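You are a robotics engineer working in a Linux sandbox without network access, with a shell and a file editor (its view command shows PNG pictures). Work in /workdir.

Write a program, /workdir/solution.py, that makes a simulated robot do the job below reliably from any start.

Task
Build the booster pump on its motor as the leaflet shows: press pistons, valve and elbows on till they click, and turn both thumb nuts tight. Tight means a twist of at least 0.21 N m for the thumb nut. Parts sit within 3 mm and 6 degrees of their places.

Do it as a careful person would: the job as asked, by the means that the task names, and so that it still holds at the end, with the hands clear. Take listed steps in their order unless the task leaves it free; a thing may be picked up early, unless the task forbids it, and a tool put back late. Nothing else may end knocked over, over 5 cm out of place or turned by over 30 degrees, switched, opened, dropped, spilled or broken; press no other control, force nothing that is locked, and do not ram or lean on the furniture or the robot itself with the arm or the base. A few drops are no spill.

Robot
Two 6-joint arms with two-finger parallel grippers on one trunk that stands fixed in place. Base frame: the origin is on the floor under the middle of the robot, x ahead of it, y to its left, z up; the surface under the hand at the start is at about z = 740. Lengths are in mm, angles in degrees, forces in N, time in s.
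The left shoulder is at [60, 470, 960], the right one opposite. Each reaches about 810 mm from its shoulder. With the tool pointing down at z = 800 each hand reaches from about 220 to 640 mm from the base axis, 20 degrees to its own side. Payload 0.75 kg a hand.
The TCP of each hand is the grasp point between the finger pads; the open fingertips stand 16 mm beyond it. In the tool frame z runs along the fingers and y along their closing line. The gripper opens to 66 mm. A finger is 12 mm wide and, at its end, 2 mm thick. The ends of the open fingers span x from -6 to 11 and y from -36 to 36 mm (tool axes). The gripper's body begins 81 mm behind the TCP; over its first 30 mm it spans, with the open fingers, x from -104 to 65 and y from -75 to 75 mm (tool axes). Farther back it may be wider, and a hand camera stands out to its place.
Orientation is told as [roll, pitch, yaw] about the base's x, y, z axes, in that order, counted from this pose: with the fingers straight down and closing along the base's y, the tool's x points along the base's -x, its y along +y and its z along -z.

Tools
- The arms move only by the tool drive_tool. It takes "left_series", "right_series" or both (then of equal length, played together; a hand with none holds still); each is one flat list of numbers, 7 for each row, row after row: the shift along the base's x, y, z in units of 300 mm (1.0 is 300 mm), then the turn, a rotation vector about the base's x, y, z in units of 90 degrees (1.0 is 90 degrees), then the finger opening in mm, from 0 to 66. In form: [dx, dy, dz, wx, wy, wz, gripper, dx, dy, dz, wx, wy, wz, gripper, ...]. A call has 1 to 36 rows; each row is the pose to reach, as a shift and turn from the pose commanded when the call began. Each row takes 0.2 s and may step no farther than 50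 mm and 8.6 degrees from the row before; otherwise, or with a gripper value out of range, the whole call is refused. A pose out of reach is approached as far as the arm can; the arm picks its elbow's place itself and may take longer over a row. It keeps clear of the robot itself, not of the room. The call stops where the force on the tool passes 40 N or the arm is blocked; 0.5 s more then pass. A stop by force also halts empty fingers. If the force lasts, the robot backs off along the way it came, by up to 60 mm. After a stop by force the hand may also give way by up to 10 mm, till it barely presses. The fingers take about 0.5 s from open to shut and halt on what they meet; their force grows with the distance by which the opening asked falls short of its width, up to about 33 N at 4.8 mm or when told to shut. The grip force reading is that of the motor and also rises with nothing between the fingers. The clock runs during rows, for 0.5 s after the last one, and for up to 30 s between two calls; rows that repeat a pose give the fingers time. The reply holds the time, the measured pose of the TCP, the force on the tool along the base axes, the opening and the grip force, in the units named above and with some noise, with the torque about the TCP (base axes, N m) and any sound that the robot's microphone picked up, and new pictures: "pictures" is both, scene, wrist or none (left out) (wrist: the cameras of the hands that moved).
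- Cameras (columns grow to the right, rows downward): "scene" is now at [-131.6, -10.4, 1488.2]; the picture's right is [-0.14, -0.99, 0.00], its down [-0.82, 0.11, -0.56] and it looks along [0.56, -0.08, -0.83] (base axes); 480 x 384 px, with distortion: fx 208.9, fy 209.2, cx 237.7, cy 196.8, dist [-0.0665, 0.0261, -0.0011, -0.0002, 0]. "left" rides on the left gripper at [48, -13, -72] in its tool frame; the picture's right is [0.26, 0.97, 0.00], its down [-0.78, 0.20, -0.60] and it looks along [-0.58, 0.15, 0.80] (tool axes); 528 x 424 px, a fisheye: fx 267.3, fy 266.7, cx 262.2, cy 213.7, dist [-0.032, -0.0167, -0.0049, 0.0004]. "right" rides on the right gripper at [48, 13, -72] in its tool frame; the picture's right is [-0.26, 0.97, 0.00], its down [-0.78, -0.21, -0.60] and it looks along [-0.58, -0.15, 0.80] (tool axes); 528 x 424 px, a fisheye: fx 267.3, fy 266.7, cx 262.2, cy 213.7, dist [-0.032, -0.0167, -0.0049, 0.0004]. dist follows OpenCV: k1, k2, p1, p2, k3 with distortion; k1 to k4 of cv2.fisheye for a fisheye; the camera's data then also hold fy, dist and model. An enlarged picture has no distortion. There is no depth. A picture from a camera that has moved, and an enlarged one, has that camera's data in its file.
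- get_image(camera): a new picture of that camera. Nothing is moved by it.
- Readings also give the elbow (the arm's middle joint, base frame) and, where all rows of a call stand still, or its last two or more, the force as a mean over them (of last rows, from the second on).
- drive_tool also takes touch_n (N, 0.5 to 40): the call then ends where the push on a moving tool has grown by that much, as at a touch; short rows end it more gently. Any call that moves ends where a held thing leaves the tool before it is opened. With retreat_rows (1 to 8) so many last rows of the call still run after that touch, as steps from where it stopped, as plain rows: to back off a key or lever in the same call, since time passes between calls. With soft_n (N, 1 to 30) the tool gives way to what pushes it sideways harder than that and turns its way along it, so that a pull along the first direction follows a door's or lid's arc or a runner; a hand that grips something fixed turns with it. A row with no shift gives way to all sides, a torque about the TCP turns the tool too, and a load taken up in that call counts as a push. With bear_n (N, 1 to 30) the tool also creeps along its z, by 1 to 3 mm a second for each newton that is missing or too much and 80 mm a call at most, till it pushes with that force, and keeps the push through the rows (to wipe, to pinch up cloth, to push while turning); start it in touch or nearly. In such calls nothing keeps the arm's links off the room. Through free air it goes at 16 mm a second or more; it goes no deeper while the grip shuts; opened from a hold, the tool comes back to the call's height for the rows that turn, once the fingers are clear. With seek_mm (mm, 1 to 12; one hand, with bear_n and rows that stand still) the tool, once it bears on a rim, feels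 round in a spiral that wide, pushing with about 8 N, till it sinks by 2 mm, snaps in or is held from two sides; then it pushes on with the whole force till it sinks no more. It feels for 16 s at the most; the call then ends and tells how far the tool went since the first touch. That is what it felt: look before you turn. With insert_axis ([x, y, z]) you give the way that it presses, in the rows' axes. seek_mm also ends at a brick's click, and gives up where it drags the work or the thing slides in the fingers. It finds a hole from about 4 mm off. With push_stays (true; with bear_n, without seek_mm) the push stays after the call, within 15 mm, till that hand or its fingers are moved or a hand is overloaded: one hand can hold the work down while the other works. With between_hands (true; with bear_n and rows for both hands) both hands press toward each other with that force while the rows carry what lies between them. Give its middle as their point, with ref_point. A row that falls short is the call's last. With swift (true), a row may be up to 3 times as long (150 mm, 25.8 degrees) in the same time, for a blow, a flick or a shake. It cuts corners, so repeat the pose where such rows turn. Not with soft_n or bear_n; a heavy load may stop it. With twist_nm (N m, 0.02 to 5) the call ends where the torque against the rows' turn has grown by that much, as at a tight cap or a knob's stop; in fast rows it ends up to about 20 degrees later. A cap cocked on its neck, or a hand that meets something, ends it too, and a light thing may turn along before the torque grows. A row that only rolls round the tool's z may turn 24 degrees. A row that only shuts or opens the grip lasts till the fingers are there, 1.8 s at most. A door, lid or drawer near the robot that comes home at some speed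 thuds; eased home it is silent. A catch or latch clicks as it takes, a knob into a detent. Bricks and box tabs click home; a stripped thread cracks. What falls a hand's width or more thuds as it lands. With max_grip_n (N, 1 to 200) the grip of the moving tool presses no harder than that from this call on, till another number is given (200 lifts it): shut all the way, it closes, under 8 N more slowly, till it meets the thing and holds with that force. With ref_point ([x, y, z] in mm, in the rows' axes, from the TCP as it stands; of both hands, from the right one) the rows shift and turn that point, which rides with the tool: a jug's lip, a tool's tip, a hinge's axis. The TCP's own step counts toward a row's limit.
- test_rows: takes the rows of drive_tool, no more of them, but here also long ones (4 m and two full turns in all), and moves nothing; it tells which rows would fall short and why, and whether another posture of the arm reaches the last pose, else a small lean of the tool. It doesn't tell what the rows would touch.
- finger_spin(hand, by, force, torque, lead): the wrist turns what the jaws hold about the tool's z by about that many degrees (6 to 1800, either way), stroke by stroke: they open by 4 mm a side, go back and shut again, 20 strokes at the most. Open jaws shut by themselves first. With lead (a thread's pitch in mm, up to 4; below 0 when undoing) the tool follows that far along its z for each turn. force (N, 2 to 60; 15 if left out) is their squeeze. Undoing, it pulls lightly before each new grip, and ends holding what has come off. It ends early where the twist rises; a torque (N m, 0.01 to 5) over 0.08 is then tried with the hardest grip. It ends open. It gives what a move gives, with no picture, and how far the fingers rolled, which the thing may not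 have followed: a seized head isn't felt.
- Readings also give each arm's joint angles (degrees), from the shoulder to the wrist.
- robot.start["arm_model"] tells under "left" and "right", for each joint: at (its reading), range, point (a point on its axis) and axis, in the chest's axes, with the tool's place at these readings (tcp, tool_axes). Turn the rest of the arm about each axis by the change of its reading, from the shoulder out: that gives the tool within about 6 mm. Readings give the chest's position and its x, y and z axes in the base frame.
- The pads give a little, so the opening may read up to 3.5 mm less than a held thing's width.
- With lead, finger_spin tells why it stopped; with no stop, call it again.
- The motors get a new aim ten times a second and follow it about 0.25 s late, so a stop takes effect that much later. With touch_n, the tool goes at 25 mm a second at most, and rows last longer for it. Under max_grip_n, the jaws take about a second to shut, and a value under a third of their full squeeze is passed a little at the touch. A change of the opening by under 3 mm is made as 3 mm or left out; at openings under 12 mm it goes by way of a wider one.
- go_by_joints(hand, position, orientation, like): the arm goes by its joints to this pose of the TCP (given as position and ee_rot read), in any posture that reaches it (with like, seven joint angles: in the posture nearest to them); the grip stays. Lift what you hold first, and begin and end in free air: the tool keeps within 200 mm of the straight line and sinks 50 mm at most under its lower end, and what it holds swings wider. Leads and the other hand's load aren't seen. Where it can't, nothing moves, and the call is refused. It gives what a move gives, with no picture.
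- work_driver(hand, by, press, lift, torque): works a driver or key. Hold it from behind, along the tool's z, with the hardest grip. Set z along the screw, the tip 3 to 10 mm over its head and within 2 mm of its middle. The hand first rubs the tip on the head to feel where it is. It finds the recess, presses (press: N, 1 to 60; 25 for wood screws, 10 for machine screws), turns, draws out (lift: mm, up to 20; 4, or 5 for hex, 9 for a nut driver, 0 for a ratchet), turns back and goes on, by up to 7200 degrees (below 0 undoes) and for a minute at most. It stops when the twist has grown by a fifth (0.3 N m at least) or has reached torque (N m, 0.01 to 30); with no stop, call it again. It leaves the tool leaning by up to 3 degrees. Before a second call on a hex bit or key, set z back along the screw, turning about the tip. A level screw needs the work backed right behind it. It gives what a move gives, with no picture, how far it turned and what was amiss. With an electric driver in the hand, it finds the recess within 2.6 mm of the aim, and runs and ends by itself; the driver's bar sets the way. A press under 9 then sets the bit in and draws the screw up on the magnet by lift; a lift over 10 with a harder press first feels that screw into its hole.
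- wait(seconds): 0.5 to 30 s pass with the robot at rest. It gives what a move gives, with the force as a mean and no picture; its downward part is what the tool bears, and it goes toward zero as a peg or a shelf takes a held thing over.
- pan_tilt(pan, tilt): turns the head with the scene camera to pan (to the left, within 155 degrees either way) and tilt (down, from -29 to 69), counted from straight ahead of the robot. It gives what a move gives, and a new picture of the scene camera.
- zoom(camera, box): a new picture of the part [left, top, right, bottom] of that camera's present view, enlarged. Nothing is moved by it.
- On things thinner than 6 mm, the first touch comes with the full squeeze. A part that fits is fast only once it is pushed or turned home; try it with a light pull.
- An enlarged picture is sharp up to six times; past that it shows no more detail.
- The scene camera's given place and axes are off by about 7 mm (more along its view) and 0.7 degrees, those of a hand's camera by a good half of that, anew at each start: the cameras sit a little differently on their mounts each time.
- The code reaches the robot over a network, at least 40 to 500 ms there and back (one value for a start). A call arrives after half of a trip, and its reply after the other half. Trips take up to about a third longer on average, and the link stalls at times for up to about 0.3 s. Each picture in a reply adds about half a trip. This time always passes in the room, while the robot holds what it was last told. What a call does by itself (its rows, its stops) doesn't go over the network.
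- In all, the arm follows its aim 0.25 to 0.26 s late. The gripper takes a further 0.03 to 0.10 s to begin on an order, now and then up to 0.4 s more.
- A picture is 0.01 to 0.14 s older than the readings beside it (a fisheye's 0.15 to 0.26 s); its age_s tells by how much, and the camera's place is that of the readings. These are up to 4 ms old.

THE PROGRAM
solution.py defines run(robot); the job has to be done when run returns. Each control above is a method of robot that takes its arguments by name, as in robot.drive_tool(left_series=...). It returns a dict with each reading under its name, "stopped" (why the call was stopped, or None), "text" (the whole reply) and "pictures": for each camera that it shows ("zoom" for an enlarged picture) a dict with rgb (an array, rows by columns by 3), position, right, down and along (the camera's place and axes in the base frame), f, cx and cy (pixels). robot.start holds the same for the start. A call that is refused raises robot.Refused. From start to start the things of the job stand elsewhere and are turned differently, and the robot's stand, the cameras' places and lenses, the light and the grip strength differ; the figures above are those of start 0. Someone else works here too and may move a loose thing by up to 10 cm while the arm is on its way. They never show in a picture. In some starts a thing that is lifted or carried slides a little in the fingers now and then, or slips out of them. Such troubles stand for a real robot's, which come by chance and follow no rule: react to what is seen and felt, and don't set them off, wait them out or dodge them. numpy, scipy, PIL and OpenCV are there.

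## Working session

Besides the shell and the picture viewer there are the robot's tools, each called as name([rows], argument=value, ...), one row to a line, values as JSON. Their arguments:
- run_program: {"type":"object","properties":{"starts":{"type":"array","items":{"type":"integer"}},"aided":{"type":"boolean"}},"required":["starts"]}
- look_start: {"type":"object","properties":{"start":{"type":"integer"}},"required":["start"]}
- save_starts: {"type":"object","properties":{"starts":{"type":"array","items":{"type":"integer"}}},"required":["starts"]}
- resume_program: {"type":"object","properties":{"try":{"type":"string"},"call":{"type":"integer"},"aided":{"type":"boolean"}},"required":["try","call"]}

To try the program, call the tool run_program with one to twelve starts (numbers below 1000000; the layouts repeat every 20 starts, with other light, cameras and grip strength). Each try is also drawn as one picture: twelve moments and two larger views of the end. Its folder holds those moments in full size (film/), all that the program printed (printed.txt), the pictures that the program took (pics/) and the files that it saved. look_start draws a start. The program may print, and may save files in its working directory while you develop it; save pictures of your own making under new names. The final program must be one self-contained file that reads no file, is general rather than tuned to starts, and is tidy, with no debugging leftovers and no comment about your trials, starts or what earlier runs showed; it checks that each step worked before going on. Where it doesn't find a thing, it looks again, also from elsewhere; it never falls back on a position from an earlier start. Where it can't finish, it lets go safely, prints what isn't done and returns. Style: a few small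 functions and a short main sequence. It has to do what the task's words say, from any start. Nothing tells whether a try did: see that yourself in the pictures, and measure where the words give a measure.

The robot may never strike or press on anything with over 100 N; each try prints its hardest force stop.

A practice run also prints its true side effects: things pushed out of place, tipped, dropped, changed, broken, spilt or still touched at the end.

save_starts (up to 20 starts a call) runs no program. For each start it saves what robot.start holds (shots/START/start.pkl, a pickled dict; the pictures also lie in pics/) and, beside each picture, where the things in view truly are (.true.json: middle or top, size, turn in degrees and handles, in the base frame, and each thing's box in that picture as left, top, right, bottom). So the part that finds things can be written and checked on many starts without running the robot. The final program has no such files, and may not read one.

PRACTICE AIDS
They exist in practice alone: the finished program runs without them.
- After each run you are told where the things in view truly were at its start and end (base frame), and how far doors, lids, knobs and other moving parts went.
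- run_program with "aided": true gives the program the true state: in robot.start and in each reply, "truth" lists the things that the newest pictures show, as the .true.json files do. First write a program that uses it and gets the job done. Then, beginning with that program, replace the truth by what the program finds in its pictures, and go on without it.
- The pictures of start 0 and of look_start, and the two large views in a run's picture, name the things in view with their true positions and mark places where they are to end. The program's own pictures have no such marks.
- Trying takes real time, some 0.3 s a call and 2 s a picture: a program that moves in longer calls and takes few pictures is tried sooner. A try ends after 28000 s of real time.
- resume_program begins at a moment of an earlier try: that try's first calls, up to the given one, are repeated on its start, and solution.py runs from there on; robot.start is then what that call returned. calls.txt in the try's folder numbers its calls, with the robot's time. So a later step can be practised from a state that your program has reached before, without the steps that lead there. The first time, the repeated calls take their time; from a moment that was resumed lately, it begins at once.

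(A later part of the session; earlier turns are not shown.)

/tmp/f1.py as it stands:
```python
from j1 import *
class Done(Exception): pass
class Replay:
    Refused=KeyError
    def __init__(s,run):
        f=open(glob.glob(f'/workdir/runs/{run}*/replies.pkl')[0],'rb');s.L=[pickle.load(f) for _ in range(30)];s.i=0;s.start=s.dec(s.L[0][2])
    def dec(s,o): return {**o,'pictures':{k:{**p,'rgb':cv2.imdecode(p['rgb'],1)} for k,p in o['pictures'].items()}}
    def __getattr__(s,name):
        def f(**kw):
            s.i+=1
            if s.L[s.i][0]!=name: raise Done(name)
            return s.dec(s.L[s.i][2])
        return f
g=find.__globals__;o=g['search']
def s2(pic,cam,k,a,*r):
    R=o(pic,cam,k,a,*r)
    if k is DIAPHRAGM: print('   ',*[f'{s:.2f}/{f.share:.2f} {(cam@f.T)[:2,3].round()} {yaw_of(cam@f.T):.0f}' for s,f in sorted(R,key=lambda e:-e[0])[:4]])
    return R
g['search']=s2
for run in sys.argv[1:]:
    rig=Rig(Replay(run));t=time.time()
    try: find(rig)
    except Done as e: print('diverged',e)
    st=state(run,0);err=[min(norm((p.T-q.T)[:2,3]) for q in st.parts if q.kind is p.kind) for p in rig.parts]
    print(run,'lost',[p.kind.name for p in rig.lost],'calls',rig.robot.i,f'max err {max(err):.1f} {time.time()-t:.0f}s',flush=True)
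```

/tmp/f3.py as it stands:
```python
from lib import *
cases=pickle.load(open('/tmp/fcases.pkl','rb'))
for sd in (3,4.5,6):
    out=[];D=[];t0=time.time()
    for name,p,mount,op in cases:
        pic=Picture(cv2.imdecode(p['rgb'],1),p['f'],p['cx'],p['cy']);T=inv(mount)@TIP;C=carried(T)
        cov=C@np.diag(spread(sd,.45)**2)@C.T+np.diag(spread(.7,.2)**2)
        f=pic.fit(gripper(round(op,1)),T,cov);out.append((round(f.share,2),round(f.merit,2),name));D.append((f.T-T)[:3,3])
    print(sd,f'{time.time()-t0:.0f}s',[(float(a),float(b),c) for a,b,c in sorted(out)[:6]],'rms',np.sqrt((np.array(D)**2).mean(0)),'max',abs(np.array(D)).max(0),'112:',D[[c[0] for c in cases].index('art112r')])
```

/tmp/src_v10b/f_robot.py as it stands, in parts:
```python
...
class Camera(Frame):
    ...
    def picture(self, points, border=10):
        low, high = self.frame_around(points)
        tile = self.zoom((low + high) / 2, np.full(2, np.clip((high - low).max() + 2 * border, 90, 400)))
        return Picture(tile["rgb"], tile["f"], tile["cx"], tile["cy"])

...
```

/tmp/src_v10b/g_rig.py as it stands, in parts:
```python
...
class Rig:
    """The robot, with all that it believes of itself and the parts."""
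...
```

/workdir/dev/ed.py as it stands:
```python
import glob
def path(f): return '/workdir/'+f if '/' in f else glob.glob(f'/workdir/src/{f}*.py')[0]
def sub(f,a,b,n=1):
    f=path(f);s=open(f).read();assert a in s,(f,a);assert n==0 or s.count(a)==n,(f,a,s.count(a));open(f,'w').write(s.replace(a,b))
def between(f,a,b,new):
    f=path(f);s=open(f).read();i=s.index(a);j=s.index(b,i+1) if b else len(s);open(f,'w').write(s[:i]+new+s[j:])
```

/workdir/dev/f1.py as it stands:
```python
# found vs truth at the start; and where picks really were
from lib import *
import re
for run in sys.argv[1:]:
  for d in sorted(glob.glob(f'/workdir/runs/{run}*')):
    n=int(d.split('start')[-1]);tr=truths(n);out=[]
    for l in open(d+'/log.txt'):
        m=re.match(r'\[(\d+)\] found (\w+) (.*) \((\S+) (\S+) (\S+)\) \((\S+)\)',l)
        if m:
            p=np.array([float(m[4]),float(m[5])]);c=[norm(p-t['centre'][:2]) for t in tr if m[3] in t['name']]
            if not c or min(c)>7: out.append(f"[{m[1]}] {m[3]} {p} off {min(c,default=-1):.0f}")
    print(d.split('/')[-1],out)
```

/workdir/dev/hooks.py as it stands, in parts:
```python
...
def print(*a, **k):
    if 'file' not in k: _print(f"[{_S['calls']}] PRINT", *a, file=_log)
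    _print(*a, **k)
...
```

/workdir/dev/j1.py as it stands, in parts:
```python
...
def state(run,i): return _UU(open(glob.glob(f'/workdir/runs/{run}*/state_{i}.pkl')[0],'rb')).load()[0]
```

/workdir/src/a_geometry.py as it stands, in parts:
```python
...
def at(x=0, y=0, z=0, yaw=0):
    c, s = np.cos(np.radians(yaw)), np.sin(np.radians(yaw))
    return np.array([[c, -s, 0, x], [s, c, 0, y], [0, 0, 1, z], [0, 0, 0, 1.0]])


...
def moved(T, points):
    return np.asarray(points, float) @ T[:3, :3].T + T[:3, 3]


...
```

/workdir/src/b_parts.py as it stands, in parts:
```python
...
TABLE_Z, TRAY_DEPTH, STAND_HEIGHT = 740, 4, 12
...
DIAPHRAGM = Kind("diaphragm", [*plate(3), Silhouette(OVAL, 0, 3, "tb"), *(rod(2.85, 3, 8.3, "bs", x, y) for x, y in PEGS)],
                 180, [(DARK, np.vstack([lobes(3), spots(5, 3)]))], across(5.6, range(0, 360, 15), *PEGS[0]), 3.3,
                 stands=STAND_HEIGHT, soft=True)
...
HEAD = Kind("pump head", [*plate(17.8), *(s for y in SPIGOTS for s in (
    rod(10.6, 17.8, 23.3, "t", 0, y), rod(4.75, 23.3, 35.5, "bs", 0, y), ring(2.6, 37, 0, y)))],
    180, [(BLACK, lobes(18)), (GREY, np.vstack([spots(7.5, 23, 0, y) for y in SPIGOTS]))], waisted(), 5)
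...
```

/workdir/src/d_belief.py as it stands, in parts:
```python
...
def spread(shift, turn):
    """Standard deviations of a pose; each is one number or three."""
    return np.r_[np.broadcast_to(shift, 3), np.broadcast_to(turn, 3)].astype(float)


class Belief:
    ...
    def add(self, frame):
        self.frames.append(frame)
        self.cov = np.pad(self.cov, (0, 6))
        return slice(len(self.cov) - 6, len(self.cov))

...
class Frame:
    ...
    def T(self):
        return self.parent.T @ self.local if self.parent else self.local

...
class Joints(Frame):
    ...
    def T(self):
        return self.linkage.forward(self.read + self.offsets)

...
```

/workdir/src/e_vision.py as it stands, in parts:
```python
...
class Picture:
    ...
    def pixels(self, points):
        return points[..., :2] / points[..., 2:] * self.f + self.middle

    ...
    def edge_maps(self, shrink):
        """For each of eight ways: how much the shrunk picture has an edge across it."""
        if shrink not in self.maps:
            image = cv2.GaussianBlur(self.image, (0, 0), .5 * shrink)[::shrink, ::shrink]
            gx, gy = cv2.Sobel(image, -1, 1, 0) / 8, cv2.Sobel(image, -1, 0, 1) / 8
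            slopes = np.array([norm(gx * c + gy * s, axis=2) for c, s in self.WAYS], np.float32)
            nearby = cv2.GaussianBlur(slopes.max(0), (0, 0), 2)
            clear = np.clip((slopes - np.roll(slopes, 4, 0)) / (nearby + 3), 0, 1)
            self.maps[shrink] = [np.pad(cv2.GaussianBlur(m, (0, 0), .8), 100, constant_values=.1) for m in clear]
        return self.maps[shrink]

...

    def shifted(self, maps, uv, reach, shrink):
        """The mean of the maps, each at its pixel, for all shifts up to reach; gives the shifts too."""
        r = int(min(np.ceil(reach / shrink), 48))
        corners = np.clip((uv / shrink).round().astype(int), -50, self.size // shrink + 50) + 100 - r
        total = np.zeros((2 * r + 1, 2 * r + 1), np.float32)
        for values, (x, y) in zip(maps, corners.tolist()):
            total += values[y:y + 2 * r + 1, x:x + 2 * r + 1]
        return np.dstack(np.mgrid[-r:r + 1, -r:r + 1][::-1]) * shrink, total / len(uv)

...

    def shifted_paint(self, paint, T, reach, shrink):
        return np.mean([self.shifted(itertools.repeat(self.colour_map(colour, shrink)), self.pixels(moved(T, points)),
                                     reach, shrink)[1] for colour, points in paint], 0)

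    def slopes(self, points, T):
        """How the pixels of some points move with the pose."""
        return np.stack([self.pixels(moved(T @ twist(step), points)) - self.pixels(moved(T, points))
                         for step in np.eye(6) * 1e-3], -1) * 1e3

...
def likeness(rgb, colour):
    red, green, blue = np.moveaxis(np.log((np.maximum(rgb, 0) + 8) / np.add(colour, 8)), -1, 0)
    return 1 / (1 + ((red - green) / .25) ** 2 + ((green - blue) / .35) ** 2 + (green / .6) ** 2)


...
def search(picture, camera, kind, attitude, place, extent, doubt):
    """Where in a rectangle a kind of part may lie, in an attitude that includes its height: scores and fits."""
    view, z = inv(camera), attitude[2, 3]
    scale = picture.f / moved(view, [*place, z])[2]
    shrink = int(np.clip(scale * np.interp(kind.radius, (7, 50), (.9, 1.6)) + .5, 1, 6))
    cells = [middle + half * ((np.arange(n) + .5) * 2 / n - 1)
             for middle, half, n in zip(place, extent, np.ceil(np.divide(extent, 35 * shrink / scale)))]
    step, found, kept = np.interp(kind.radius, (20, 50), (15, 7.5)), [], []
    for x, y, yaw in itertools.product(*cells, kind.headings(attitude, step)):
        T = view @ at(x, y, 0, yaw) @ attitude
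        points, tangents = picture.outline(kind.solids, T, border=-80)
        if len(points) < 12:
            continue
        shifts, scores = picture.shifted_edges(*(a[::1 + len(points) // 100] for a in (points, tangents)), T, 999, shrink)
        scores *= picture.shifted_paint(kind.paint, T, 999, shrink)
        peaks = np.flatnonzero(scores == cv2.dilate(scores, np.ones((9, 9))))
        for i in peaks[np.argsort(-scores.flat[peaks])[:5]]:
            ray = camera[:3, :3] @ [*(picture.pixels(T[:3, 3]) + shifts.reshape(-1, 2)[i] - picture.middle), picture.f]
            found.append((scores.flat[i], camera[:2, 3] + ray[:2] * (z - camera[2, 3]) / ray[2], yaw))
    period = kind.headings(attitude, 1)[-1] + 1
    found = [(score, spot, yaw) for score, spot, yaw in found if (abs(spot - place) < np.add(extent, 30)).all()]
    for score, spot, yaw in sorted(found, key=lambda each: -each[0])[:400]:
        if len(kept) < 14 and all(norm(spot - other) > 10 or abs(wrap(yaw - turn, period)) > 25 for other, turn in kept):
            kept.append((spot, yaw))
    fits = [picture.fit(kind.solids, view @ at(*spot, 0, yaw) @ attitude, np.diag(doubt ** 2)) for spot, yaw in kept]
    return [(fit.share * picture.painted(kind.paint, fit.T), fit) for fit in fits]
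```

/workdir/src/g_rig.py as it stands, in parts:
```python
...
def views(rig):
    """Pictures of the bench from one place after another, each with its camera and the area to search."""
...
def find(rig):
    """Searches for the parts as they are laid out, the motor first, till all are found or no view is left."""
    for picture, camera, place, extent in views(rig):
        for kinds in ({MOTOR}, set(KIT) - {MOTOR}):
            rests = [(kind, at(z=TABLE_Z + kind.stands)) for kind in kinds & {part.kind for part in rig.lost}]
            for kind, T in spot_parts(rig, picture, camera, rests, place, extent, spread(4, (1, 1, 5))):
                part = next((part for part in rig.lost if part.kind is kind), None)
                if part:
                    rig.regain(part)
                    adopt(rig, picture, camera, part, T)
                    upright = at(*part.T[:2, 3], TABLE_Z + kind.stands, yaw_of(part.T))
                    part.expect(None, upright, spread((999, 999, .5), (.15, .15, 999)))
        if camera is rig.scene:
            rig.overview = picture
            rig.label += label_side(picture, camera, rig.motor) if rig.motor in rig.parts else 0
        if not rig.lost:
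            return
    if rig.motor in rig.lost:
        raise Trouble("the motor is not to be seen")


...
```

```bash
cat /tmp/o1 /tmp/o2; ps aux | grep f1.py | head; free -m
```

```text
    0.69/0.84 [418. 206.] 1 0.69/0.84 [417. 205.] 1 0.38/0.65 [ 564. -231.] 1 0.31/0.34 [659. 176.] 84
044_start144 lost [] calls 10 max err 6.1 34s
    0.78/0.81 [435. 246.] -1 0.77/0.80 [436. 247.] -1 0.77/0.80 [432. 245.] 179 0.56/0.64 [ 579. -226.] 179
044_start145 lost [] calls 10 max err 18.4 32s
    0.71/0.86 [363. 214.] -175 0.71/0.85 [365. 215.] 5 0.60/0.66 [ 511. -225.] 2 0.59/0.65 [ 515. -227.] 3
044_start147 lost [] calls 10 max err 12.9 34s
    0.78/0.88 [327. 193.] 173 0.73/0.74 [ 470. -272.] 4 0.70/0.71 [ 473. -273.] 4 0.69/0.77 [321. 190.] 174
044_start150 lost [] calls 10 max err 9.9 31s
    0.84/0.85 [468. 194.] 174 0.83/0.84 [463. 192.] 174 0.82/0.83 [464. 192.] -6 0.61/0.73 [ 618. -262.] 4
043_start135 lost [] calls 10 max err 8.1 31s
    0.74/0.79 [432. 231.] 177 0.74/0.78 [438. 234.] -3 0.73/0.77 [434. 232.] -3 0.67/0.71 [430. 230.] 175
044_start152 lost [] calls 8 max err 7.2 40s
    0.73/0.87 [380. 183.] 180 0.72/0.86 [382. 184.] -0 0.44/0.69 [ 531. -284.] -1 0.34/0.38 [545. -89.] 19
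044_start156 lost [] calls 10 max err 12.1 34s
    0.79/0.86 [424. 106.] 12 0.55/0.72 [ 562. -327.] 3 0.42/0.58 [ 544. -320.] 3 0.32/0.41 [682.  32.] 90
044_start157 lost [] calls 10 max err 9.1 33s
    0.75/0.76 [ 573. -323.] 3 0.71/0.87 [409. 109.] 3 0.65/0.66 [ 566. -320.] -177 0.59/0.62 [ 556. -316.] 3
044_start159 lost [] calls 14 max err 472.5 35s
    0.77/0.78 [345. 169.] -4 0.66/0.74 [ 471. -280.] 0 0.65/0.73 [ 468. -279.] 0 0.64/0.72 [ 467. -279.] -180
043_start138 lost [] calls 10 max err 14.5 36s
agent    15922  0.0  0.0   4320  2696 ?        S    07:43   0:00 grep f1.py
               total        used        free      shared  buff/cache   available
Mem:            3984         275        3796          13          73        3709
Swap:              0           0           0
```

```bash
cd /workdir; cat > /tmp/f2.py <<'E'
import gc,resource
exec(open('/tmp/f1.py').read().split("g=find.__globals__")[0])
for run in sys.argv[1:]:
    rig=Rig(Replay(run));pic,cam,place,extent=next(views(rig));st=state(run,0);s=run
    for k in (HEAD,DIAPHRAGM):
        R=search(pic,cam.T,k,at(z=TABLE_Z+k.stands),place,extent,spread(4,(1,1,5)))
        for kk in (HEAD,DIAPHRAGM):
            p=next(q for q in st.parts if q.kind is kk).T[:2,3]
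            s+=f" | {kk.name[:6]} as {k.name[:6]} {max([sc for sc,f in R if norm((cam.T@f.T)[:2,3]-p)<25],default=0):.2f}"
    print(s,resource.getrusage(0).ru_maxrss//1024,'MB',flush=True);del rig,pic,cam,st;gc.collect()
E
timeout 100 dev/py /tmp/f2.py 044_start159 044_start150 043_start135 043_start138 043_start131 040_start63 041_start93 044_start147 044_start152 043_start121 2>&1 | tail
```

```text
044_start159 | pump h as pump h 0.72 | diaphr as pump h 0.37 | pump h as diaphr 0.74 | diaphr as diaphr 0.71 597 MB
044_start150 | pump h as pump h 0.72 | diaphr as pump h 0.33 | pump h as diaphr 0.71 | diaphr as diaphr 0.68 597 MB
043_start135 | pump h as pump h 0.83 | diaphr as pump h 0.34 | pump h as diaphr 0.60 | diaphr as diaphr 0.84 597 MB
043_start138 | pump h as pump h 0.82 | diaphr as pump h 0.33 | pump h as diaphr 0.65 | diaphr as diaphr 0.80 597 MB
043_start131 | pump h as pump h 0.76 | diaphr as pump h 0.34 | pump h as diaphr 0.55 | diaphr as diaphr 0.77 597 MB
040_start63 | pump h as pump h 0.80 | diaphr as pump h 0.00 | pump h as diaphr 0.52 | diaphr as diaphr 0.82 597 MB
041_start93 | pump h as pump h 0.74 | diaphr as pump h 0.35 | pump h as diaphr 0.00 | diaphr as diaphr 0.70 597 MB
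044_start147 | pump h as pump h 0.80 | diaphr as pump h 0.33 | pump h as diaphr 0.60 | diaphr as diaphr 0.71 597 MB
044_start152 | pump h as pump h 0.76 | diaphr as pump h 0.38 | pump h as diaphr 0.30 | diaphr as diaphr 0.74 597 MB
043_start121 | pump h as pump h 0.69 | diaphr as pump h 0.34 | pump h as diaphr 0.46 | diaphr as diaphr 0.79 597 MB
```

```bash
cd /workdir; cat > /tmp/e.py <<'E'
from ed import *
between('e','''            slopes = np.array([norm(gx''','''    def shifted(self, maps''','''            slopes = [norm(gx * c + gy * s, axis=2) for c, s in self.WAYS.tolist()]
            nearby = cv2.GaussianBlur(functools.reduce(np.maximum, slopes), (0, 0), 2) + 3
            clear = (np.clip((slopes[way] - slopes[way - 4]) / nearby, 0, 1) for way in range(8))
            self.maps[shrink] = [np.pad(cv2.GaussianBlur(m, (0, 0), .8), 100, constant_values=.1) for m in clear]
        return self.maps[shrink]

    def paint_maps(self, paint, shrink):
        """For each colour of a part: how much the shrunk picture has it, and the points that should."""
        return [(np.pad(likeness(self.image[::shrink, ::shrink], colour), 100), points) for colour, points in paint]

''')
between('e','    def shifted_paint(','    def slopes(','''    def shifted_paint(self, maps, T, reach, shrink):
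        return np.mean([self.shifted(itertools.repeat(values), self.pixels(moved(T, points)), reach, shrink)[1]
                        for values, points in maps], 0)

''')
sub('e','np.add(colour, 8)), -1, 0)','(np.float32(colour) + 8)), -1, 0)')
sub('e','''(15, 7.5)), [], []
''','''(15, 7.5)), [], []
    paint = picture.paint_maps(kind.paint, shrink)
''')
sub('e','picture.shifted_paint(kind.paint, T','picture.shifted_paint(paint, T')
sub('g','''            rig.overview = picture
''','''            rig.overview, picture.maps = picture, {}
''')
E
dev/py /tmp/e.py; timeout 100 dev/py /tmp/f3.py
```

```text
import 84 84
rig 96 96
stitched [1537  891] 222 133
edge 2 222 177
edge 1 320 321
found 325 158
[] [('pump head', array([ 567., -319.])), ('diaphragm', array([411., 112.]))] []
```

run_program(starts=[160,162,163,168,169,173,174,166,171,161])

```text
start 160: the program ran to its end; ended at 1913 s after 1164 calls; force stops 0; side effects: none; picture: runs/045_start160/film.png
truly, at the start (base frame, mm): pump motor middle [400.0, 9.0, 832.0], turned -31.0 degrees; cam bearing middle [345.0, -252.0, 750.0], turned 2.0 degrees; wobble plate middle [484.0, -285.0, 752.0], turned 2.0 degrees; drive housing middle [312.0, 335.0, 754.0], turned 1.0 degrees; diaphragm middle [314.0, 231.0, 756.0], turned 1.0 degrees; valve plate middle [438.0, 337.0, 754.0], turned 1.0 degrees; head gasket middle [440.0, 233.0, 753.0], turned 1.0 degrees; pump head middle [452.0, -212.0, 762.0], turned 2.0 degrees; piston middle [293.0, -202.0, 749.0], turned -88.0 degrees; piston middle [295.0, -254.0, 749.0], turned -88.0 degrees; piston middle [297.0, -306.0, 749.0], turned -88.0 degrees; piston middle [299.0, -358.0, 749.0], turned -88.0 degrees; outlet valve middle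 [343.0, -200.0, 750.0], turned -88.0 degrees; thumb nut middle [347.0, -304.0, 751.0], turned 92.0 degrees; pump elbow middle [410.0, -293.0, 761.0], turned -88.0 degrees; thumb nut middle [349.0, -356.0, 751.0], turned 92.0 degrees
truly, at the end (base frame, mm): pump motor middle [401.0, 7.0, 832.0], turned -33.0 degrees; cam bearing middle [401.0, 7.0, 858.0], turned 150.0 degrees; wobble plate middle [400.0, 7.0, 864.0], turned -33.0 degrees; drive housing middle [401.0, 8.0, 862.0], turned 147.0 degrees; diaphragm middle [401.0, 8.0, 876.0], turned -33.0 degrees; valve plate middle [401.0, 8.0, 885.0], turned -33.0 degrees; head gasket middle [400.0, 8.0, 892.0], turned -33.0 degrees; pump head middle [400.0, 8.0, 911.0], turned -32.0 degrees; piston middle [398.0, 23.0, 880.0], turned 119.0 degrees; piston middle [416.0, 11.0, 880.0], turned 179.0 degrees; piston middle [386.0, 5.0, 880.0], turned 45.0 degrees; outlet valve middle [401.0, 8.0, 896.0], turned -110.0 degrees; thumb nut middle [365.0, 30.0, 918.0], turned -10.0 degrees; pump elbow middle [417.0, 17.0, 934.0], turned -33.0 degrees; thumb nut middle [436.0, -15.0, 918.0], turned 18.0 degrees; pump elbow middle [399.0, -11.0, 934.0], turned -33.0 degrees

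start 162: the program ran to its end; ended at 1853 s after 1102 calls; force stops 0; side effects: none; picture: runs/045_start162/film.png
truly, at the start (base frame, mm): pump motor middle [441.0, -65.0, 832.0], turned -1.0 degrees; cam bearing middle [465.0, -358.0, 750.0], turned 7.0 degrees; wobble plate middle [606.0, -379.0, 752.0], turned 7.0 degrees; drive housing middle [420.0, 235.0, 754.0], turned -1.0 degrees; diaphragm middle [419.0, 131.0, 756.0], turned -1.0 degrees; valve plate middle [546.0, 234.0, 754.0], turned -1.0 degrees; head gasket middle [545.0, 130.0, 753.0], turned -1.0 degrees; pump head middle [567.0, -309.0, 762.0], turned 7.0 degrees; piston middle [409.0, -312.0, 749.0], turned -83.0 degrees; piston middle [415.0, -364.0, 749.0], turned -83.0 degrees; piston middle [421.0, -416.0, 749.0], turned -83.0 degrees; piston middle [428.0, -467.0, 749.0], turned -83.0 degrees; outlet valve middle [458.0, -306.0, 750.0], turned -83.0 degrees; thumb nut middle [471.0, -409.0, 751.0], turned 97.0 degrees; pump elbow middle [532.0, -393.0, 761.0], turned -83.0 degrees; thumb nut middle [477.0, -461.0, 751.0], turned 97.0 degrees
truly, at the end (base frame, mm): pump motor middle [442.0, -67.0, 832.0], turned -3.0 degrees; cam bearing middle [443.0, -67.0, 858.0], turned 21.0 degrees; drive housing middle [443.0, -67.0, 862.0], turned 177.0 degrees; diaphragm middle [442.0, -66.0, 876.0], turned -3.0 degrees; valve plate middle [443.0, -66.0, 885.0], turned -3.0 degrees; head gasket middle [443.0, -67.0, 892.0], turned -3.0 degrees; pump head middle [443.0, -67.0, 911.0], turned -2.0 degrees; piston middle [454.0, -56.0, 880.0], turned -101.0 degrees; piston middle [431.0, -77.0, 880.0], turned -71.0 degrees; piston middle [453.0, -78.0, 880.0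], turned -70.0 degrees; piston middle [432.0, -55.0, 880.0], turned -25.0 degrees; outlet valve middle [443.0, -66.0, 896.0], turned -58.0 degrees; thumb nut middle [400.0, -65.0, 918.0], turned 98.0 degrees; pump elbow middle [451.0, -85.0, 934.0], turned -2.0 degrees; thumb nut middle [484.0, -69.0, 918.0], turned 151.0 degrees; pump elbow middle [452.0, -51.0, 934.0], turned -2.0 degrees
Trouble: the drive housing is not where it was.
Trouble: the right arm was stopped.

start 163: the program ran to its end; ended at 1592 s after 1168 calls; force stops 0; side effects: none; picture: runs/045_start163/film.png
truly, at the start (base frame, mm): pump motor middle [452.0, 34.0, 832.0], turned -12.0 degrees; cam bearing middle [411.0, -268.0, 750.0], turned -4.0 degrees; wobble plate middle [546.0, -315.0, 752.0], turned -4.0 degrees; drive housing middle [371.0, 331.0, 754.0], turned 1.0 degrees; diaphragm middle [373.0, 227.0, 756.0], turned 1.0 degrees; valve plate middle [497.0, 334.0, 754.0], turned 1.0 degrees; head gasket middle [499.0, 230.0, 753.0], turned 1.0 degrees; pump head middle [521.0, -240.0, 762.0], turned -4.0 degrees; piston middle [364.0, -213.0, 749.0], turned -94.0 degrees; piston middle [361.0, -265.0, 749.0], turned -94.0 degrees; piston middle [357.0, -317.0, 749.0], turned -94.0 degrees; piston middle [354.0, -369.0, 749.0], turned -94.0 degrees; outlet valve middle [414.0, -216.0, 750.0], turned -94.0 degrees; thumb nut middle [407.0, -320.0, 751.0], turned 86.0 degrees; pump elbow middle [471.0, -315.0, 761.0], turned -94.0 degrees; thumb nut middle [404.0, -372.0, 751.0], turned 86.0 degrees
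truly, at the end (base frame, mm): pump motor middle [442.0, 27.0, 832.0], turned -20.0 degrees; cam bearing middle [442.0, 27.0, 858.0], turned 155.0 degrees; drive housing middle [442.0, 27.0, 862.0], turned 160.0 degrees; diaphragm middle [442.0, 27.0, 876.0], turned -20.0 degrees; valve plate middle [442.0, 27.0, 885.0], turned -20.0 degrees; head gasket middle [441.0, 27.0, 892.0], turned -19.0 degrees; pump head middle [442.0, 28.0, 911.0], turned -20.0 degrees; piston middle [428.0, 21.0, 880.0], turned -19.0 degrees; piston middle [436.0, 41.0, 880.0], turned -6.0 degrees; piston middle [456.0, 34.0, 880.0], turned 21.0 degrees; piston middle [449.0, 13.0, 880.0], turned 36.0 degrees; outlet valve middle [442.0, 27.0, 896.0], turned -37.0 degrees; thumb nut middle [402.0, 41.0, 918.0], turned 155.0 degrees; pump elbow middle [456.0, 41.0, 934.0], turned -20.0 degrees; thumb nut middle [481.0, 13.0, 918.0], turned -175.0 degrees; pump elbow middle [444.0, 9.0, 934.0], turned -20.0 degrees

start 168: the program ran to its end; ended at 1409 s after 1029 calls; force stops 0; side effects: none; picture: runs/045_start168/film.png
truly, at the start (base frame, mm): pump motor middle [391.0, -68.0, 832.0], turned 163.0 degrees; cam bearing middle [347.0, -314.0, 750.0], turned 0.0 degrees; wobble plate middle [485.0, -352.0, 752.0], turned 0.0 degrees; drive housing middle [312.0, 269.0, 754.0], turned -1.0 degrees; diaphragm middle [311.0, 165.0, 756.0], turned -1.0 degrees; valve plate middle [438.0, 267.0, 754.0], turned -1.0 degrees; head gasket middle [437.0, 163.0, 753.0], turned -1.0 degrees; pump head middle [455.0, -278.0, 762.0], turned 0.0 degrees; piston middle [297.0, -262.0, 749.0], turned -90.0 degrees; piston middle [297.0, -314.0, 749.0], turned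 -90.0 degrees; piston middle [297.0, -366.0, 749.0], turned -90.0 degrees; piston middle [297.0, -418.0, 749.0], turned -90.0 degrees; outlet valve middle [347.0, -262.0, 750.0], turned -90.0 degrees; thumb nut middle [347.0, -366.0, 751.0], turned 90.0 degrees; pump elbow middle [410.0, -357.0, 761.0], turned -90.0 degrees; thumb nut middle [347.0, -418.0, 751.0], turned 90.0 degrees
truly, at the end (base frame, mm): pump motor middle [391.0, -68.0, 832.0], turned 163.0 degrees; cam bearing middle [391.0, -68.0, 858.0], turned -59.0 degrees; wobble plate middle [392.0, -68.0, 864.0], turned -16.0 degrees; drive housing middle [392.0, -68.0, 862.0], turned 163.0 degrees; diaphragm middle [392.0, -67.0, 876.0], turned -17.0 degrees; valve plate middle [392.0, -67.0, 885.0], turned 163.0 degrees; head gasket middle [391.0, -67.0, 892.0], turned -17.0 degrees; pump head middle [391.0, -68.0, 911.0], turned -17.0 degrees; piston middle [399.0, -81.0, 880.0], turned -137.0 degrees; piston middle [384.0, -54.0, 880.0], turned -92.0 degrees; piston middle [378.0, -75.0, 880.0], turned 14.0 degrees; piston middle [405.0, -60.0, 880.0], turned 44.0 degrees; outlet valve middle [392.0, -67.0, 896.0], turned -45.0 degrees; thumb nut middle [432.0, -80.0, 918.0], turned 64.0 degrees; pump elbow middle [387.0, -49.0, 934.0], turned 163.0 degrees; thumb nut middle [351.0, -56.0, 918.0], turned 124.0 degrees

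start 169: the program ran to its end; ended at 1874 s after 1489 calls; force stops 1, the hardest at 40 N; side effects: none; picture: runs/045_start169/film.png
truly, at the start (base frame, mm): pump motor middle [430.0, -26.0, 832.0], turned -134.0 degrees; cam bearing middle [355.0, -259.0, 750.0], turned -3.0 degrees; wobble plate middle [490.0, -306.0, 752.0], turned -3.0 degrees; drive housing middle [310.0, 321.0, 754.0], turned 6.0 degrees; diaphragm middle [322.0, 218.0, 756.0], turned 6.0 degrees; valve plate middle [435.0, 335.0, 754.0], turned 6.0 degrees; head gasket middle [447.0, 232.0, 753.0], turned 6.0 degrees; pump head middle [465.0, -230.0, 762.0], turned -3.0 degrees; piston middle [308.0, -204.0, 749.0], turned -93.0 degrees; piston middle [305.0, -256.0, 749.0], turned -93.0 degrees; piston middle [302.0, -308.0, 749.0], turned -93.0 degrees; piston middle [299.0, -360.0, 749.0], turned -93.0 degrees; outlet valve middle [358.0, -207.0, 750.0], turned -93.0 degrees; thumb nut middle [352.0, -311.0, 751.0], turned 87.0 degrees; pump elbow middle [415.0, -306.0, 761.0], turned -93.0 degrees; thumb nut middle [349.0, -363.0, 751.0], turned 87.0 degrees
truly, at the end (base frame, mm): pump motor middle [434.0, -27.0, 832.0], turned -134.0 degrees; cam bearing middle [434.0, -27.0, 858.0], turned -5.0 degrees; wobble plate middle [435.0, -26.0, 864.0], turned 45.0 degrees; drive housing middle [434.0, -26.0, 862.0], turned 46.0 degrees; diaphragm middle [434.0, -26.0, 876.0], turned 46.0 degrees; valve plate middle [434.0, -26.0, 885.0], turned 46.0 degrees; head gasket middle [434.0, -27.0, 892.0], turned -134.0 degrees; pump head middle [434.0, -26.0, 911.0], turned 45.0 degrees; piston middle [419.0, -26.0, 880.0], turned -18.0 degrees; piston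 middle [435.0, -42.0, 880.0], turned -92.0 degrees; piston middle [450.0, -26.0, 880.0], turned -6.0 degrees; piston middle [434.0, -11.0, 880.0], turned 42.0 degrees; outlet valve middle [434.0, -26.0, 896.0], turned -48.0 degrees; thumb nut middle [463.0, 4.0, 918.0], turned 153.0 degrees; pump elbow middle [440.0, -45.0, 934.0], turned -135.0 degrees; thumb nut middle [405.0, -57.0, 918.0], turned 30.0 degrees
Trouble: the drive housing slipped out of the fingers.
Trouble: the diaphragm is not where it was.
Trouble: the diaphragm sits too far askew in the fingers.
Trouble: the thumb nut is not where it was.
Trouble: the right arm was stopped.
Trouble: the right arm was stopped.

start 173: the program ran to its end; ended at 1416 s after 1114 calls; force stops 0; side effects: none; picture: runs/045_start173/film.png
truly, at the start (base frame, mm): pump motor middle [448.0, -82.0, 832.0], turned -14.0 degrees; cam bearing middle [459.0, -359.0, 750.0], turned 1.0 degrees; wobble plate middle [598.0, -395.0, 752.0], turned 1.0 degrees; drive housing middle [426.0, 222.0, 754.0], turned 7.0 degrees; diaphragm middle [438.0, 119.0, 756.0], turned 7.0 degrees; valve plate middle [551.0, 237.0, 754.0], turned 7.0 degrees; head gasket middle [563.0, 134.0, 753.0], turned 7.0 degrees; pump head middle [567.0, -322.0, 762.0], turned 1.0 degrees; piston middle [409.0, -307.0, 749.0], turned -89.0 degrees; piston middle [409.0, -359.0, 749.0], turned -89.0 degrees; piston middle [410.0, -411.0, 749.0], turned -89.0 degrees; piston middle [411.0, -463.0, 749.0], turned -89.0 degrees; outlet valve middle [459.0, -307.0, 750.0], turned -89.0 degrees; thumb nut middle [460.0, -411.0, 751.0], turned 91.0 degrees; pump elbow middle [523.0, -401.0, 761.0], turned -89.0 degrees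; thumb nut middle [461.0, -463.0, 751.0], turned 91.0 degrees
truly, at the end (base frame, mm): pump motor middle [449.0, -85.0, 832.0], turned -17.0 degrees; cam bearing middle [449.0, -85.0, 858.0], turned -2.0 degrees; drive housing middle [449.0, -85.0, 862.0], turned 163.0 degrees; diaphragm middle [449.0, -85.0, 876.0], turned -17.0 degrees; valve plate middle [448.0, -86.0, 885.0], turned -17.0 degrees; head gasket middle [449.0, -85.0, 892.0], turned -17.0 degrees; pump head middle [449.0, -85.0, 911.0], turned -17.0 degrees; piston middle [462.0, -78.0, 880.0], turned -122.0 degrees; piston middle [456.0, -99.0, 880.0], turned -109.0 degrees; piston middle [441.0, -71.0, 880.0], turned -46.0 degrees; piston middle [435.0, -92.0, 880.0], turned -76.0 degrees; outlet valve middle [448.0, -86.0, 896.0], turned -61.0 degrees; thumb nut middle [409.0, -73.0, 918.0], turned 112.0 degrees; pump elbow middle [453.0, -104.0, 934.0], turned -17.0 degrees; thumb nut middle [489.0, -97.0, 918.0], turned 82.0 degrees; pump elbow middle [463.0, -72.0, 934.0], turned -17.0 degrees

start 174: the program ran to its end; ended at 2041 s after 1238 calls; force stops 0; side effects: none; picture: runs/045_start174/film.png
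truly, at the start (base frame, mm): pump motor middle [430.0, 5.0, 832.0], turned -51.0 degrees; cam bearing middle [351.0, -263.0, 750.0], turned 6.0 degrees; wobble plate middle [492.0, -287.0, 752.0], turned 6.0 degrees; drive housing middle [333.0, 318.0, 754.0], turned 5.0 degrees; diaphragm middle [342.0, 215.0, 756.0], turned 5.0 degrees; valve plate middle [459.0, 329.0, 754.0], turned 5.0 degrees; head gasket middle [467.0, 225.0, 753.0], turned 5.0 degrees; pump head middle [454.0, -216.0, 762.0], turned 6.0 degrees; piston middle [296.0, -216.0, 749.0], turned -84.0 degrees; piston middle [301.0, -268.0, 749.0], turned -84.0 degrees; piston middle [306.0, -319.0, 749.0], turned -84.0 degrees; piston middle [311.0, -371.0, 749.0], turned -84.0 degrees; outlet valve middle [345.0, -211.0, 750.0], turned -84.0 degrees; thumb nut middle [356.0, -314.0, 751.0], turned 96.0 degrees; pump elbow middle [417.0, -299.0, 761.0], turned -84.0 degrees; thumb nut middle [361.0, -366.0, 751.0], turned 96.0 degrees
truly, at the end (base frame, mm): pump motor middle [430.0, 4.0, 832.0], turned -51.0 degrees; cam bearing middle [430.0, 4.0, 858.0], turned -63.0 degrees; wobble plate middle [430.0, 3.0, 864.0], turned 39.0 degrees; drive housing middle [430.0, 4.0, 862.0], turned 129.0 degrees; diaphragm middle [430.0, 5.0, 876.0], turned -51.0 degrees; valve plate middle [430.0, 5.0, 885.0], turned -51.0 degrees; head gasket middle [430.0, 4.0, 892.0], turned -52.0 degrees; pump head middle [430.0, 4.0, 911.0], turned 129.0 degrees; piston middle [432.0, 20.0, 880.0], turned -93.0 degrees; piston middle [415.0, 7.0, 880.0], turned -119.0 degrees; piston middle [446.0, 3.0, 880.0], turned -153.0 degrees; piston middle [428.0, -11.0, 880.0], turned -166.0 degrees; outlet valve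 middle [430.0, 5.0, 896.0], turned -20.0 degrees; thumb nut middle [404.0, 37.0, 918.0], turned -84.0 degrees; pump elbow middle [449.0, 8.0, 934.0], turned -52.0 degrees; thumb nut middle [456.0, -28.0, 918.0], turned -13.0 degrees
Trouble: the cam bearing sits too far askew in the fingers.
Trouble: the piston is not where it was.

start 166: the program ran to its end; ended at 2283 s after 1454 calls; force stops 0; side effects: none; picture: runs/045_start166/film.png
truly, at the start (base frame, mm): pump motor middle [512.0, -41.0, 832.0], turned -44.0 degrees; cam bearing middle [493.0, -260.0, 750.0], turned 1.0 degrees; wobble plate middle [632.0, -296.0, 752.0], turned 1.0 degrees; drive housing middle [479.0, 332.0, 754.0], turned 2.0 degrees; diaphragm middle [483.0, 228.0, 756.0], turned 2.0 degrees; valve plate middle [605.0, 337.0, 754.0], turned 2.0 degrees; head gasket middle [609.0, 233.0, 753.0], turned 2.0 degrees; pump head middle [601.0, -223.0, 762.0], turned 1.0 degrees; piston middle [443.0, -209.0, 749.0], turned -89.0 degrees; piston middle [443.0, -261.0, 749.0], turned -89.0 degrees; piston middle [444.0, -313.0, 749.0], turned -89.0 degrees; piston middle [445.0, -365.0, 749.0], turned -89.0 degrees; outlet valve middle [493.0, -208.0, 750.0], turned -89.0 degrees; thumb nut middle [494.0, -312.0, 751.0], turned 91.0 degrees; pump elbow middle [557.0, -302.0, 761.0], turned -89.0 degrees; thumb nut middle [495.0, -364.0, 751.0], turned 91.0 degrees
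truly, at the end (base frame, mm): pump motor middle [511.0, -40.0, 832.0], turned -44.0 degrees; cam bearing middle [511.0, -40.0, 858.0], turned 140.0 degrees; drive housing middle [511.0, -40.0, 862.0], turned 136.0 degrees; diaphragm middle [511.0, -39.0, 876.0], turned -45.0 degrees; valve plate middle [511.0, -39.0, 885.0], turned -45.0 degrees; head gasket middle [511.0, -40.0, 892.0], turned -44.0 degrees; pump head middle [511.0, -39.0, 911.0], turned 136.0 degrees; piston middle [495.0, -39.0, 880.0], turned -44.0 degrees; piston middle [526.0, -39.0, 880.0], turned -176.0 degrees; piston middle [511.0, -55.0, 880.0], turned -43.0 degrees; piston middle [511.0, -24.0, 880.0], turned -14.0 degrees; outlet valve middle [511.0, -39.0, 896.0], turned -60.0 degrees; thumb nut middle [481.0, -10.0, 918.0], turned 54.0 degrees; pump elbow middle [529.0, -33.0, 934.0], turned -45.0 degrees; thumb nut middle [541.0, -69.0, 918.0], turned 35.0 degrees; pump elbow middle [505.0, -58.0, 934.0], turned -44.0 degrees

start 171: the program ran to its end; ended at 1860 s after 1126 calls; force stops 0; side effects: none; picture: runs/045_start171/film.png
truly, at the start (base frame, mm): pump motor middle [355.0, -28.0, 832.0], turned 18.0 degrees; cam bearing middle [368.0, -266.0, 750.0], turned -1.0 degrees; wobble plate middle [505.0, -305.0, 752.0], turned -1.0 degrees; drive housing middle [341.0, 339.0, 754.0], turned -11.0 degrees; diaphragm middle [321.0, 237.0, 756.0], turned -11.0 degrees; valve plate middle [465.0, 315.0, 754.0], turned -11.0 degrees; head gasket middle [444.0, 213.0, 753.0], turned -11.0 degrees; pump head middle [476.0, -231.0, 762.0], turned -1.0 degrees; piston middle [318.0, -213.0, 749.0], turned -91.0 degrees; piston middle [318.0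, -265.0, 749.0], turned -91.0 degrees; piston middle [317.0, -317.0, 749.0], turned -91.0 degrees; piston middle [317.0, -369.0, 749.0], turned -91.0 degrees; outlet valve middle [368.0, -214.0, 750.0], turned -91.0 degrees; thumb nut middle [367.0, -318.0, 751.0], turned 89.0 degrees; pump elbow middle [430.0, -309.0, 761.0], turned -91.0 degrees; thumb nut middle [367.0, -370.0, 751.0], turned 89.0 degrees
truly, at the end (base frame, mm): pump motor middle [356.0, -28.0, 832.0], turned 18.0 degrees; cam bearing middle [356.0, -28.0, 858.0], turned -26.0 degrees; wobble plate middle [356.0, -27.0, 864.0], turned 18.0 degrees; drive housing middle [356.0, -28.0, 862.0], turned 18.0 degrees; diaphragm middle [356.0, -29.0, 876.0], turned 18.0 degrees; valve plate middle [356.0, -29.0, 885.0], turned 18.0 degrees; head gasket middle [355.0, -28.0, 892.0], turned 18.0 degrees; pump head middle [356.0, -28.0, 911.0], turned 18.0 degrees; piston middle [370.0, -36.0, 880.0], turned -91.0 degrees; piston middle [342.0, -21.0, 880.0], turned -71.0 degrees; piston middle [349.0, -42.0, 880.0], turned -72.0 degrees; piston middle [363.0, -15.0, 880.0], turned -86.0 degrees; outlet valve middle [356.0, -29.0, 896.0], turned -41.0 degrees; thumb nut middle [316.0, -41.0, 918.0], turned 98.0 degrees; pump elbow middle [370.0, -41.0, 934.0], turned 18.0 degrees; thumb nut middle [396.0, -15.0, 918.0], turned 55.0 degrees
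Trouble: the drive housing is not where it was.

start 161: the program ran to its end; ended at 1655 s after 1198 calls; force stops 0; side effects: none; picture: runs/045_start161/film.png
truly, at the start (base frame, mm): pump motor middle [419.0, 19.0, 832.0], turned 150.0 degrees; cam bearing middle [360.0, -257.0, 750.0], turned -4.0 degrees; wobble plate middle [496.0, -304.0, 752.0], turned -4.0 degrees; drive housing middle [342.0, 333.0, 754.0], turned -10.0 degrees; diaphragm middle [323.0, 230.0, 756.0], turned -10.0 degrees; valve plate middle [466.0, 310.0, 754.0], turned -10.0 degrees; head gasket middle [447.0, 208.0, 753.0], turned -10.0 degrees; pump head middle [470.0, -228.0, 762.0], turned -4.0 degrees; piston middle [314.0, -202.0, 749.0], turned -94.0 degrees; piston middle [310.0, -254.0, 749.0], turned -94.0 degrees; piston middle [307.0, -306.0, 749.0], turned -94.0 degrees; piston middle [304.0, -358.0, 749.0], turned -94.0 degrees; outlet valve middle [364.0, -205.0, 750.0], turned -94.0 degrees; thumb nut middle [357.0, -309.0, 751.0], turned 86.0 degrees; pump elbow middle [420.0, -304.0, 761.0], turned -94.0 degrees; thumb nut middle [354.0, -361.0, 751.0], turned 86.0 degrees
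truly, at the end (base frame, mm): pump motor middle [419.0, 19.0, 832.0], turned 150.0 degrees; cam bearing middle [419.0, 19.0, 858.0], turned 142.0 degrees; wobble plate middle [419.0, 18.0, 864.0], turned 60.0 degrees; drive housing middle [419.0, 18.0, 862.0], turned 150.0 degrees; diaphragm middle [419.0, 18.0, 876.0], turned -30.0 degrees; valve plate middle [419.0, 18.0, 885.0], turned -30.0 degrees; head gasket middle [419.0, 19.0, 892.0], turned -30.0 degrees; pump head middle [420.0, 19.0, 911.0], turned 150.0 degrees; piston middle [404.0, 14.0, 880.0], turned -136.0 degrees; piston middle [415.0, 33.0, 880.0], turned 116.0 degrees; piston middle [423.0, 3.0, 880.0], turned -8.0 degrees; piston middle [434.0, 22.0, 880.0], turned 11.0 degrees; outlet valve middle [419.0, 18.0, 896.0], turned -53.0 degrees; thumb nut middle [456.0, -2.0, 918.0], turned 23.0 degrees; pump elbow middle [421.0, 38.0, 934.0], turned 151.0 degrees; thumb nut middle [383.0, 40.0, 918.0], turned 157.0 degrees
```

```bash
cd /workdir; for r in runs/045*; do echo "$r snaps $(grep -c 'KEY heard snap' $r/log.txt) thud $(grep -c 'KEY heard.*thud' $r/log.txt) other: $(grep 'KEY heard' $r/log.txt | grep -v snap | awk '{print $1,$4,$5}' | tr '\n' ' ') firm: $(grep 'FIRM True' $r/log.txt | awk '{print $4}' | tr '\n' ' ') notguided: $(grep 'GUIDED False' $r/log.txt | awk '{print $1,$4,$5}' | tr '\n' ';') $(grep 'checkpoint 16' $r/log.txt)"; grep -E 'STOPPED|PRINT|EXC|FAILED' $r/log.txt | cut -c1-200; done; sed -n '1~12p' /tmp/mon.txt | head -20
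```

```text
runs/045_start160 snaps 7 thud 0 other:  firm: 0.41 0.43  notguided:  [1160] ==== checkpoint 16 real 5166s
[697] STOPPED stopped in row 8 (right hand): the held thing left the tool; the commanded pose is now the measured one
[757] STOPPED stopped in row 4 (right hand): the held thing left the tool; the commanded pose is now the measured one
[1011] STOPPED stopped in row 4 (left hand): the held thing left the tool; the commanded pose is now the measured one
runs/045_start161 snaps 7 thud 0 other:  firm: 0.4 0.42  notguided:  [1196] ==== checkpoint 16 real 4356s
[719] STOPPED stopped in row 7 (right hand): the held thing left the tool; the commanded pose is now the measured one
[734] STOPPED stopped in row 7 (right hand): the held thing left the tool; the commanded pose is now the measured one
[877] STOPPED stopped in row 4 (right hand): the held thing left the tool; the commanded pose is now the measured one
runs/045_start162 snaps 7 thud 0 other:  firm: 0.4 0.42  notguided:  [1098] ==== checkpoint 16 real 4517s
[115] PRINT Trouble: the drive housing is not where it was.
[645] STOPPED stopped in row 4 (right hand): the held thing left the tool; the commanded pose is now the measured one
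[821] PRINT Trouble: the right arm was stopped.
runs/045_start163 snaps 7 thud 0 other:  firm: 0.41 0.42  notguided:  [1166] ==== checkpoint 16 real 4433s
runs/045_start166 snaps 7 thud 0 other:  firm: 0.4 0.44  notguided: [199] diaphragm (-0.3; [1450] ==== checkpoint 16 real 6170s
[735] STOPPED stopped in row 8 (right hand): the held thing left the tool; the commanded pose is now the measured one
runs/045_start168 snaps 7 thud 0 other:  firm: 0.39 0.4  notguided:  [1027] ==== checkpoint 16 real 3857s
[640] STOPPED stopped in row 4 (right hand): the held thing left the tool; the commanded pose is now the measured one
runs/045_start169 snaps 7 thud 0 other:  firm: 0.43 0.4  notguided:  [1487] ==== checkpoint 16 real 5013s
[132] STOPPED stopped in row 11 (left hand): the held thing left the tool; the commanded pose is now the measured one
[132] PRINT Trouble: the drive housing slipped out of the fingers.
[201] PRINT Trouble: the diaphragm is not where it was.
[231] PRINT Trouble: the diaphragm sits too far askew in the fingers.
[958] STOPPED stopped in row 6 (right hand): the held thing left the tool; the commanded pose is now the measured one
[1072] STOPPED stopped in row 1 (right hand): the held thing left the tool; the commanded pose is now the measured one
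[1221] STOPPED stopped in row 1 (right hand): the held thing left the tool; the commanded pose is now the measured one
[1296] STOPPED stopped in row 7 (right hand): the held thing left the tool; the commanded pose is now the measured one
[1320] PRINT Trouble: the thumb nut is not where it was.
[1322] PRINT Trouble: the right arm was stopped.
[1324] STOPPED stopped in row 2 (right hand): the force on the tool passed its limit at 40 N (the readings are from after the stop); the commanded pose is now the measured one
[1324] PRINT Trouble: the right arm was stopped.
[1358] STOPPED stopped in row 7 (right hand): the held thing left the tool; the commanded pose is now the measured one
runs/045_start171 snaps 7 thud 0 other:  firm: 0.4 0.39  notguided:  [1124] ==== checkpoint 16 real 4797s
[120] PRINT Trouble: the drive housing is not where it was.
[666] STOPPED stopped in row 7 (right hand): the held thing left the tool; the commanded pose is now the measured one
runs/045_start173 snaps 7 thud 0 other:  firm: 0.44 0.45  notguided: [412] valve plate; [1112] ==== checkpoint 16 real 3852s
runs/045_start174 snaps 7 thud 0 other:  firm: 0.39 0.39  notguided:  [1236] ==== checkpoint 16 real 5009s
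[45] PRINT Trouble: the cam bearing sits too far askew in the fingers.
[329] PRINT Trouble: the piston is not where it was.
[713] STOPPED stopped in row 6 (right hand): the held thing left the tool; the commanded pose is now the measured one
[908] STOPPED stopped in row 4 (right hand): the held thing left the tool; the commanded pose is now the measured one
bash: line 39: setsid: command not found
```

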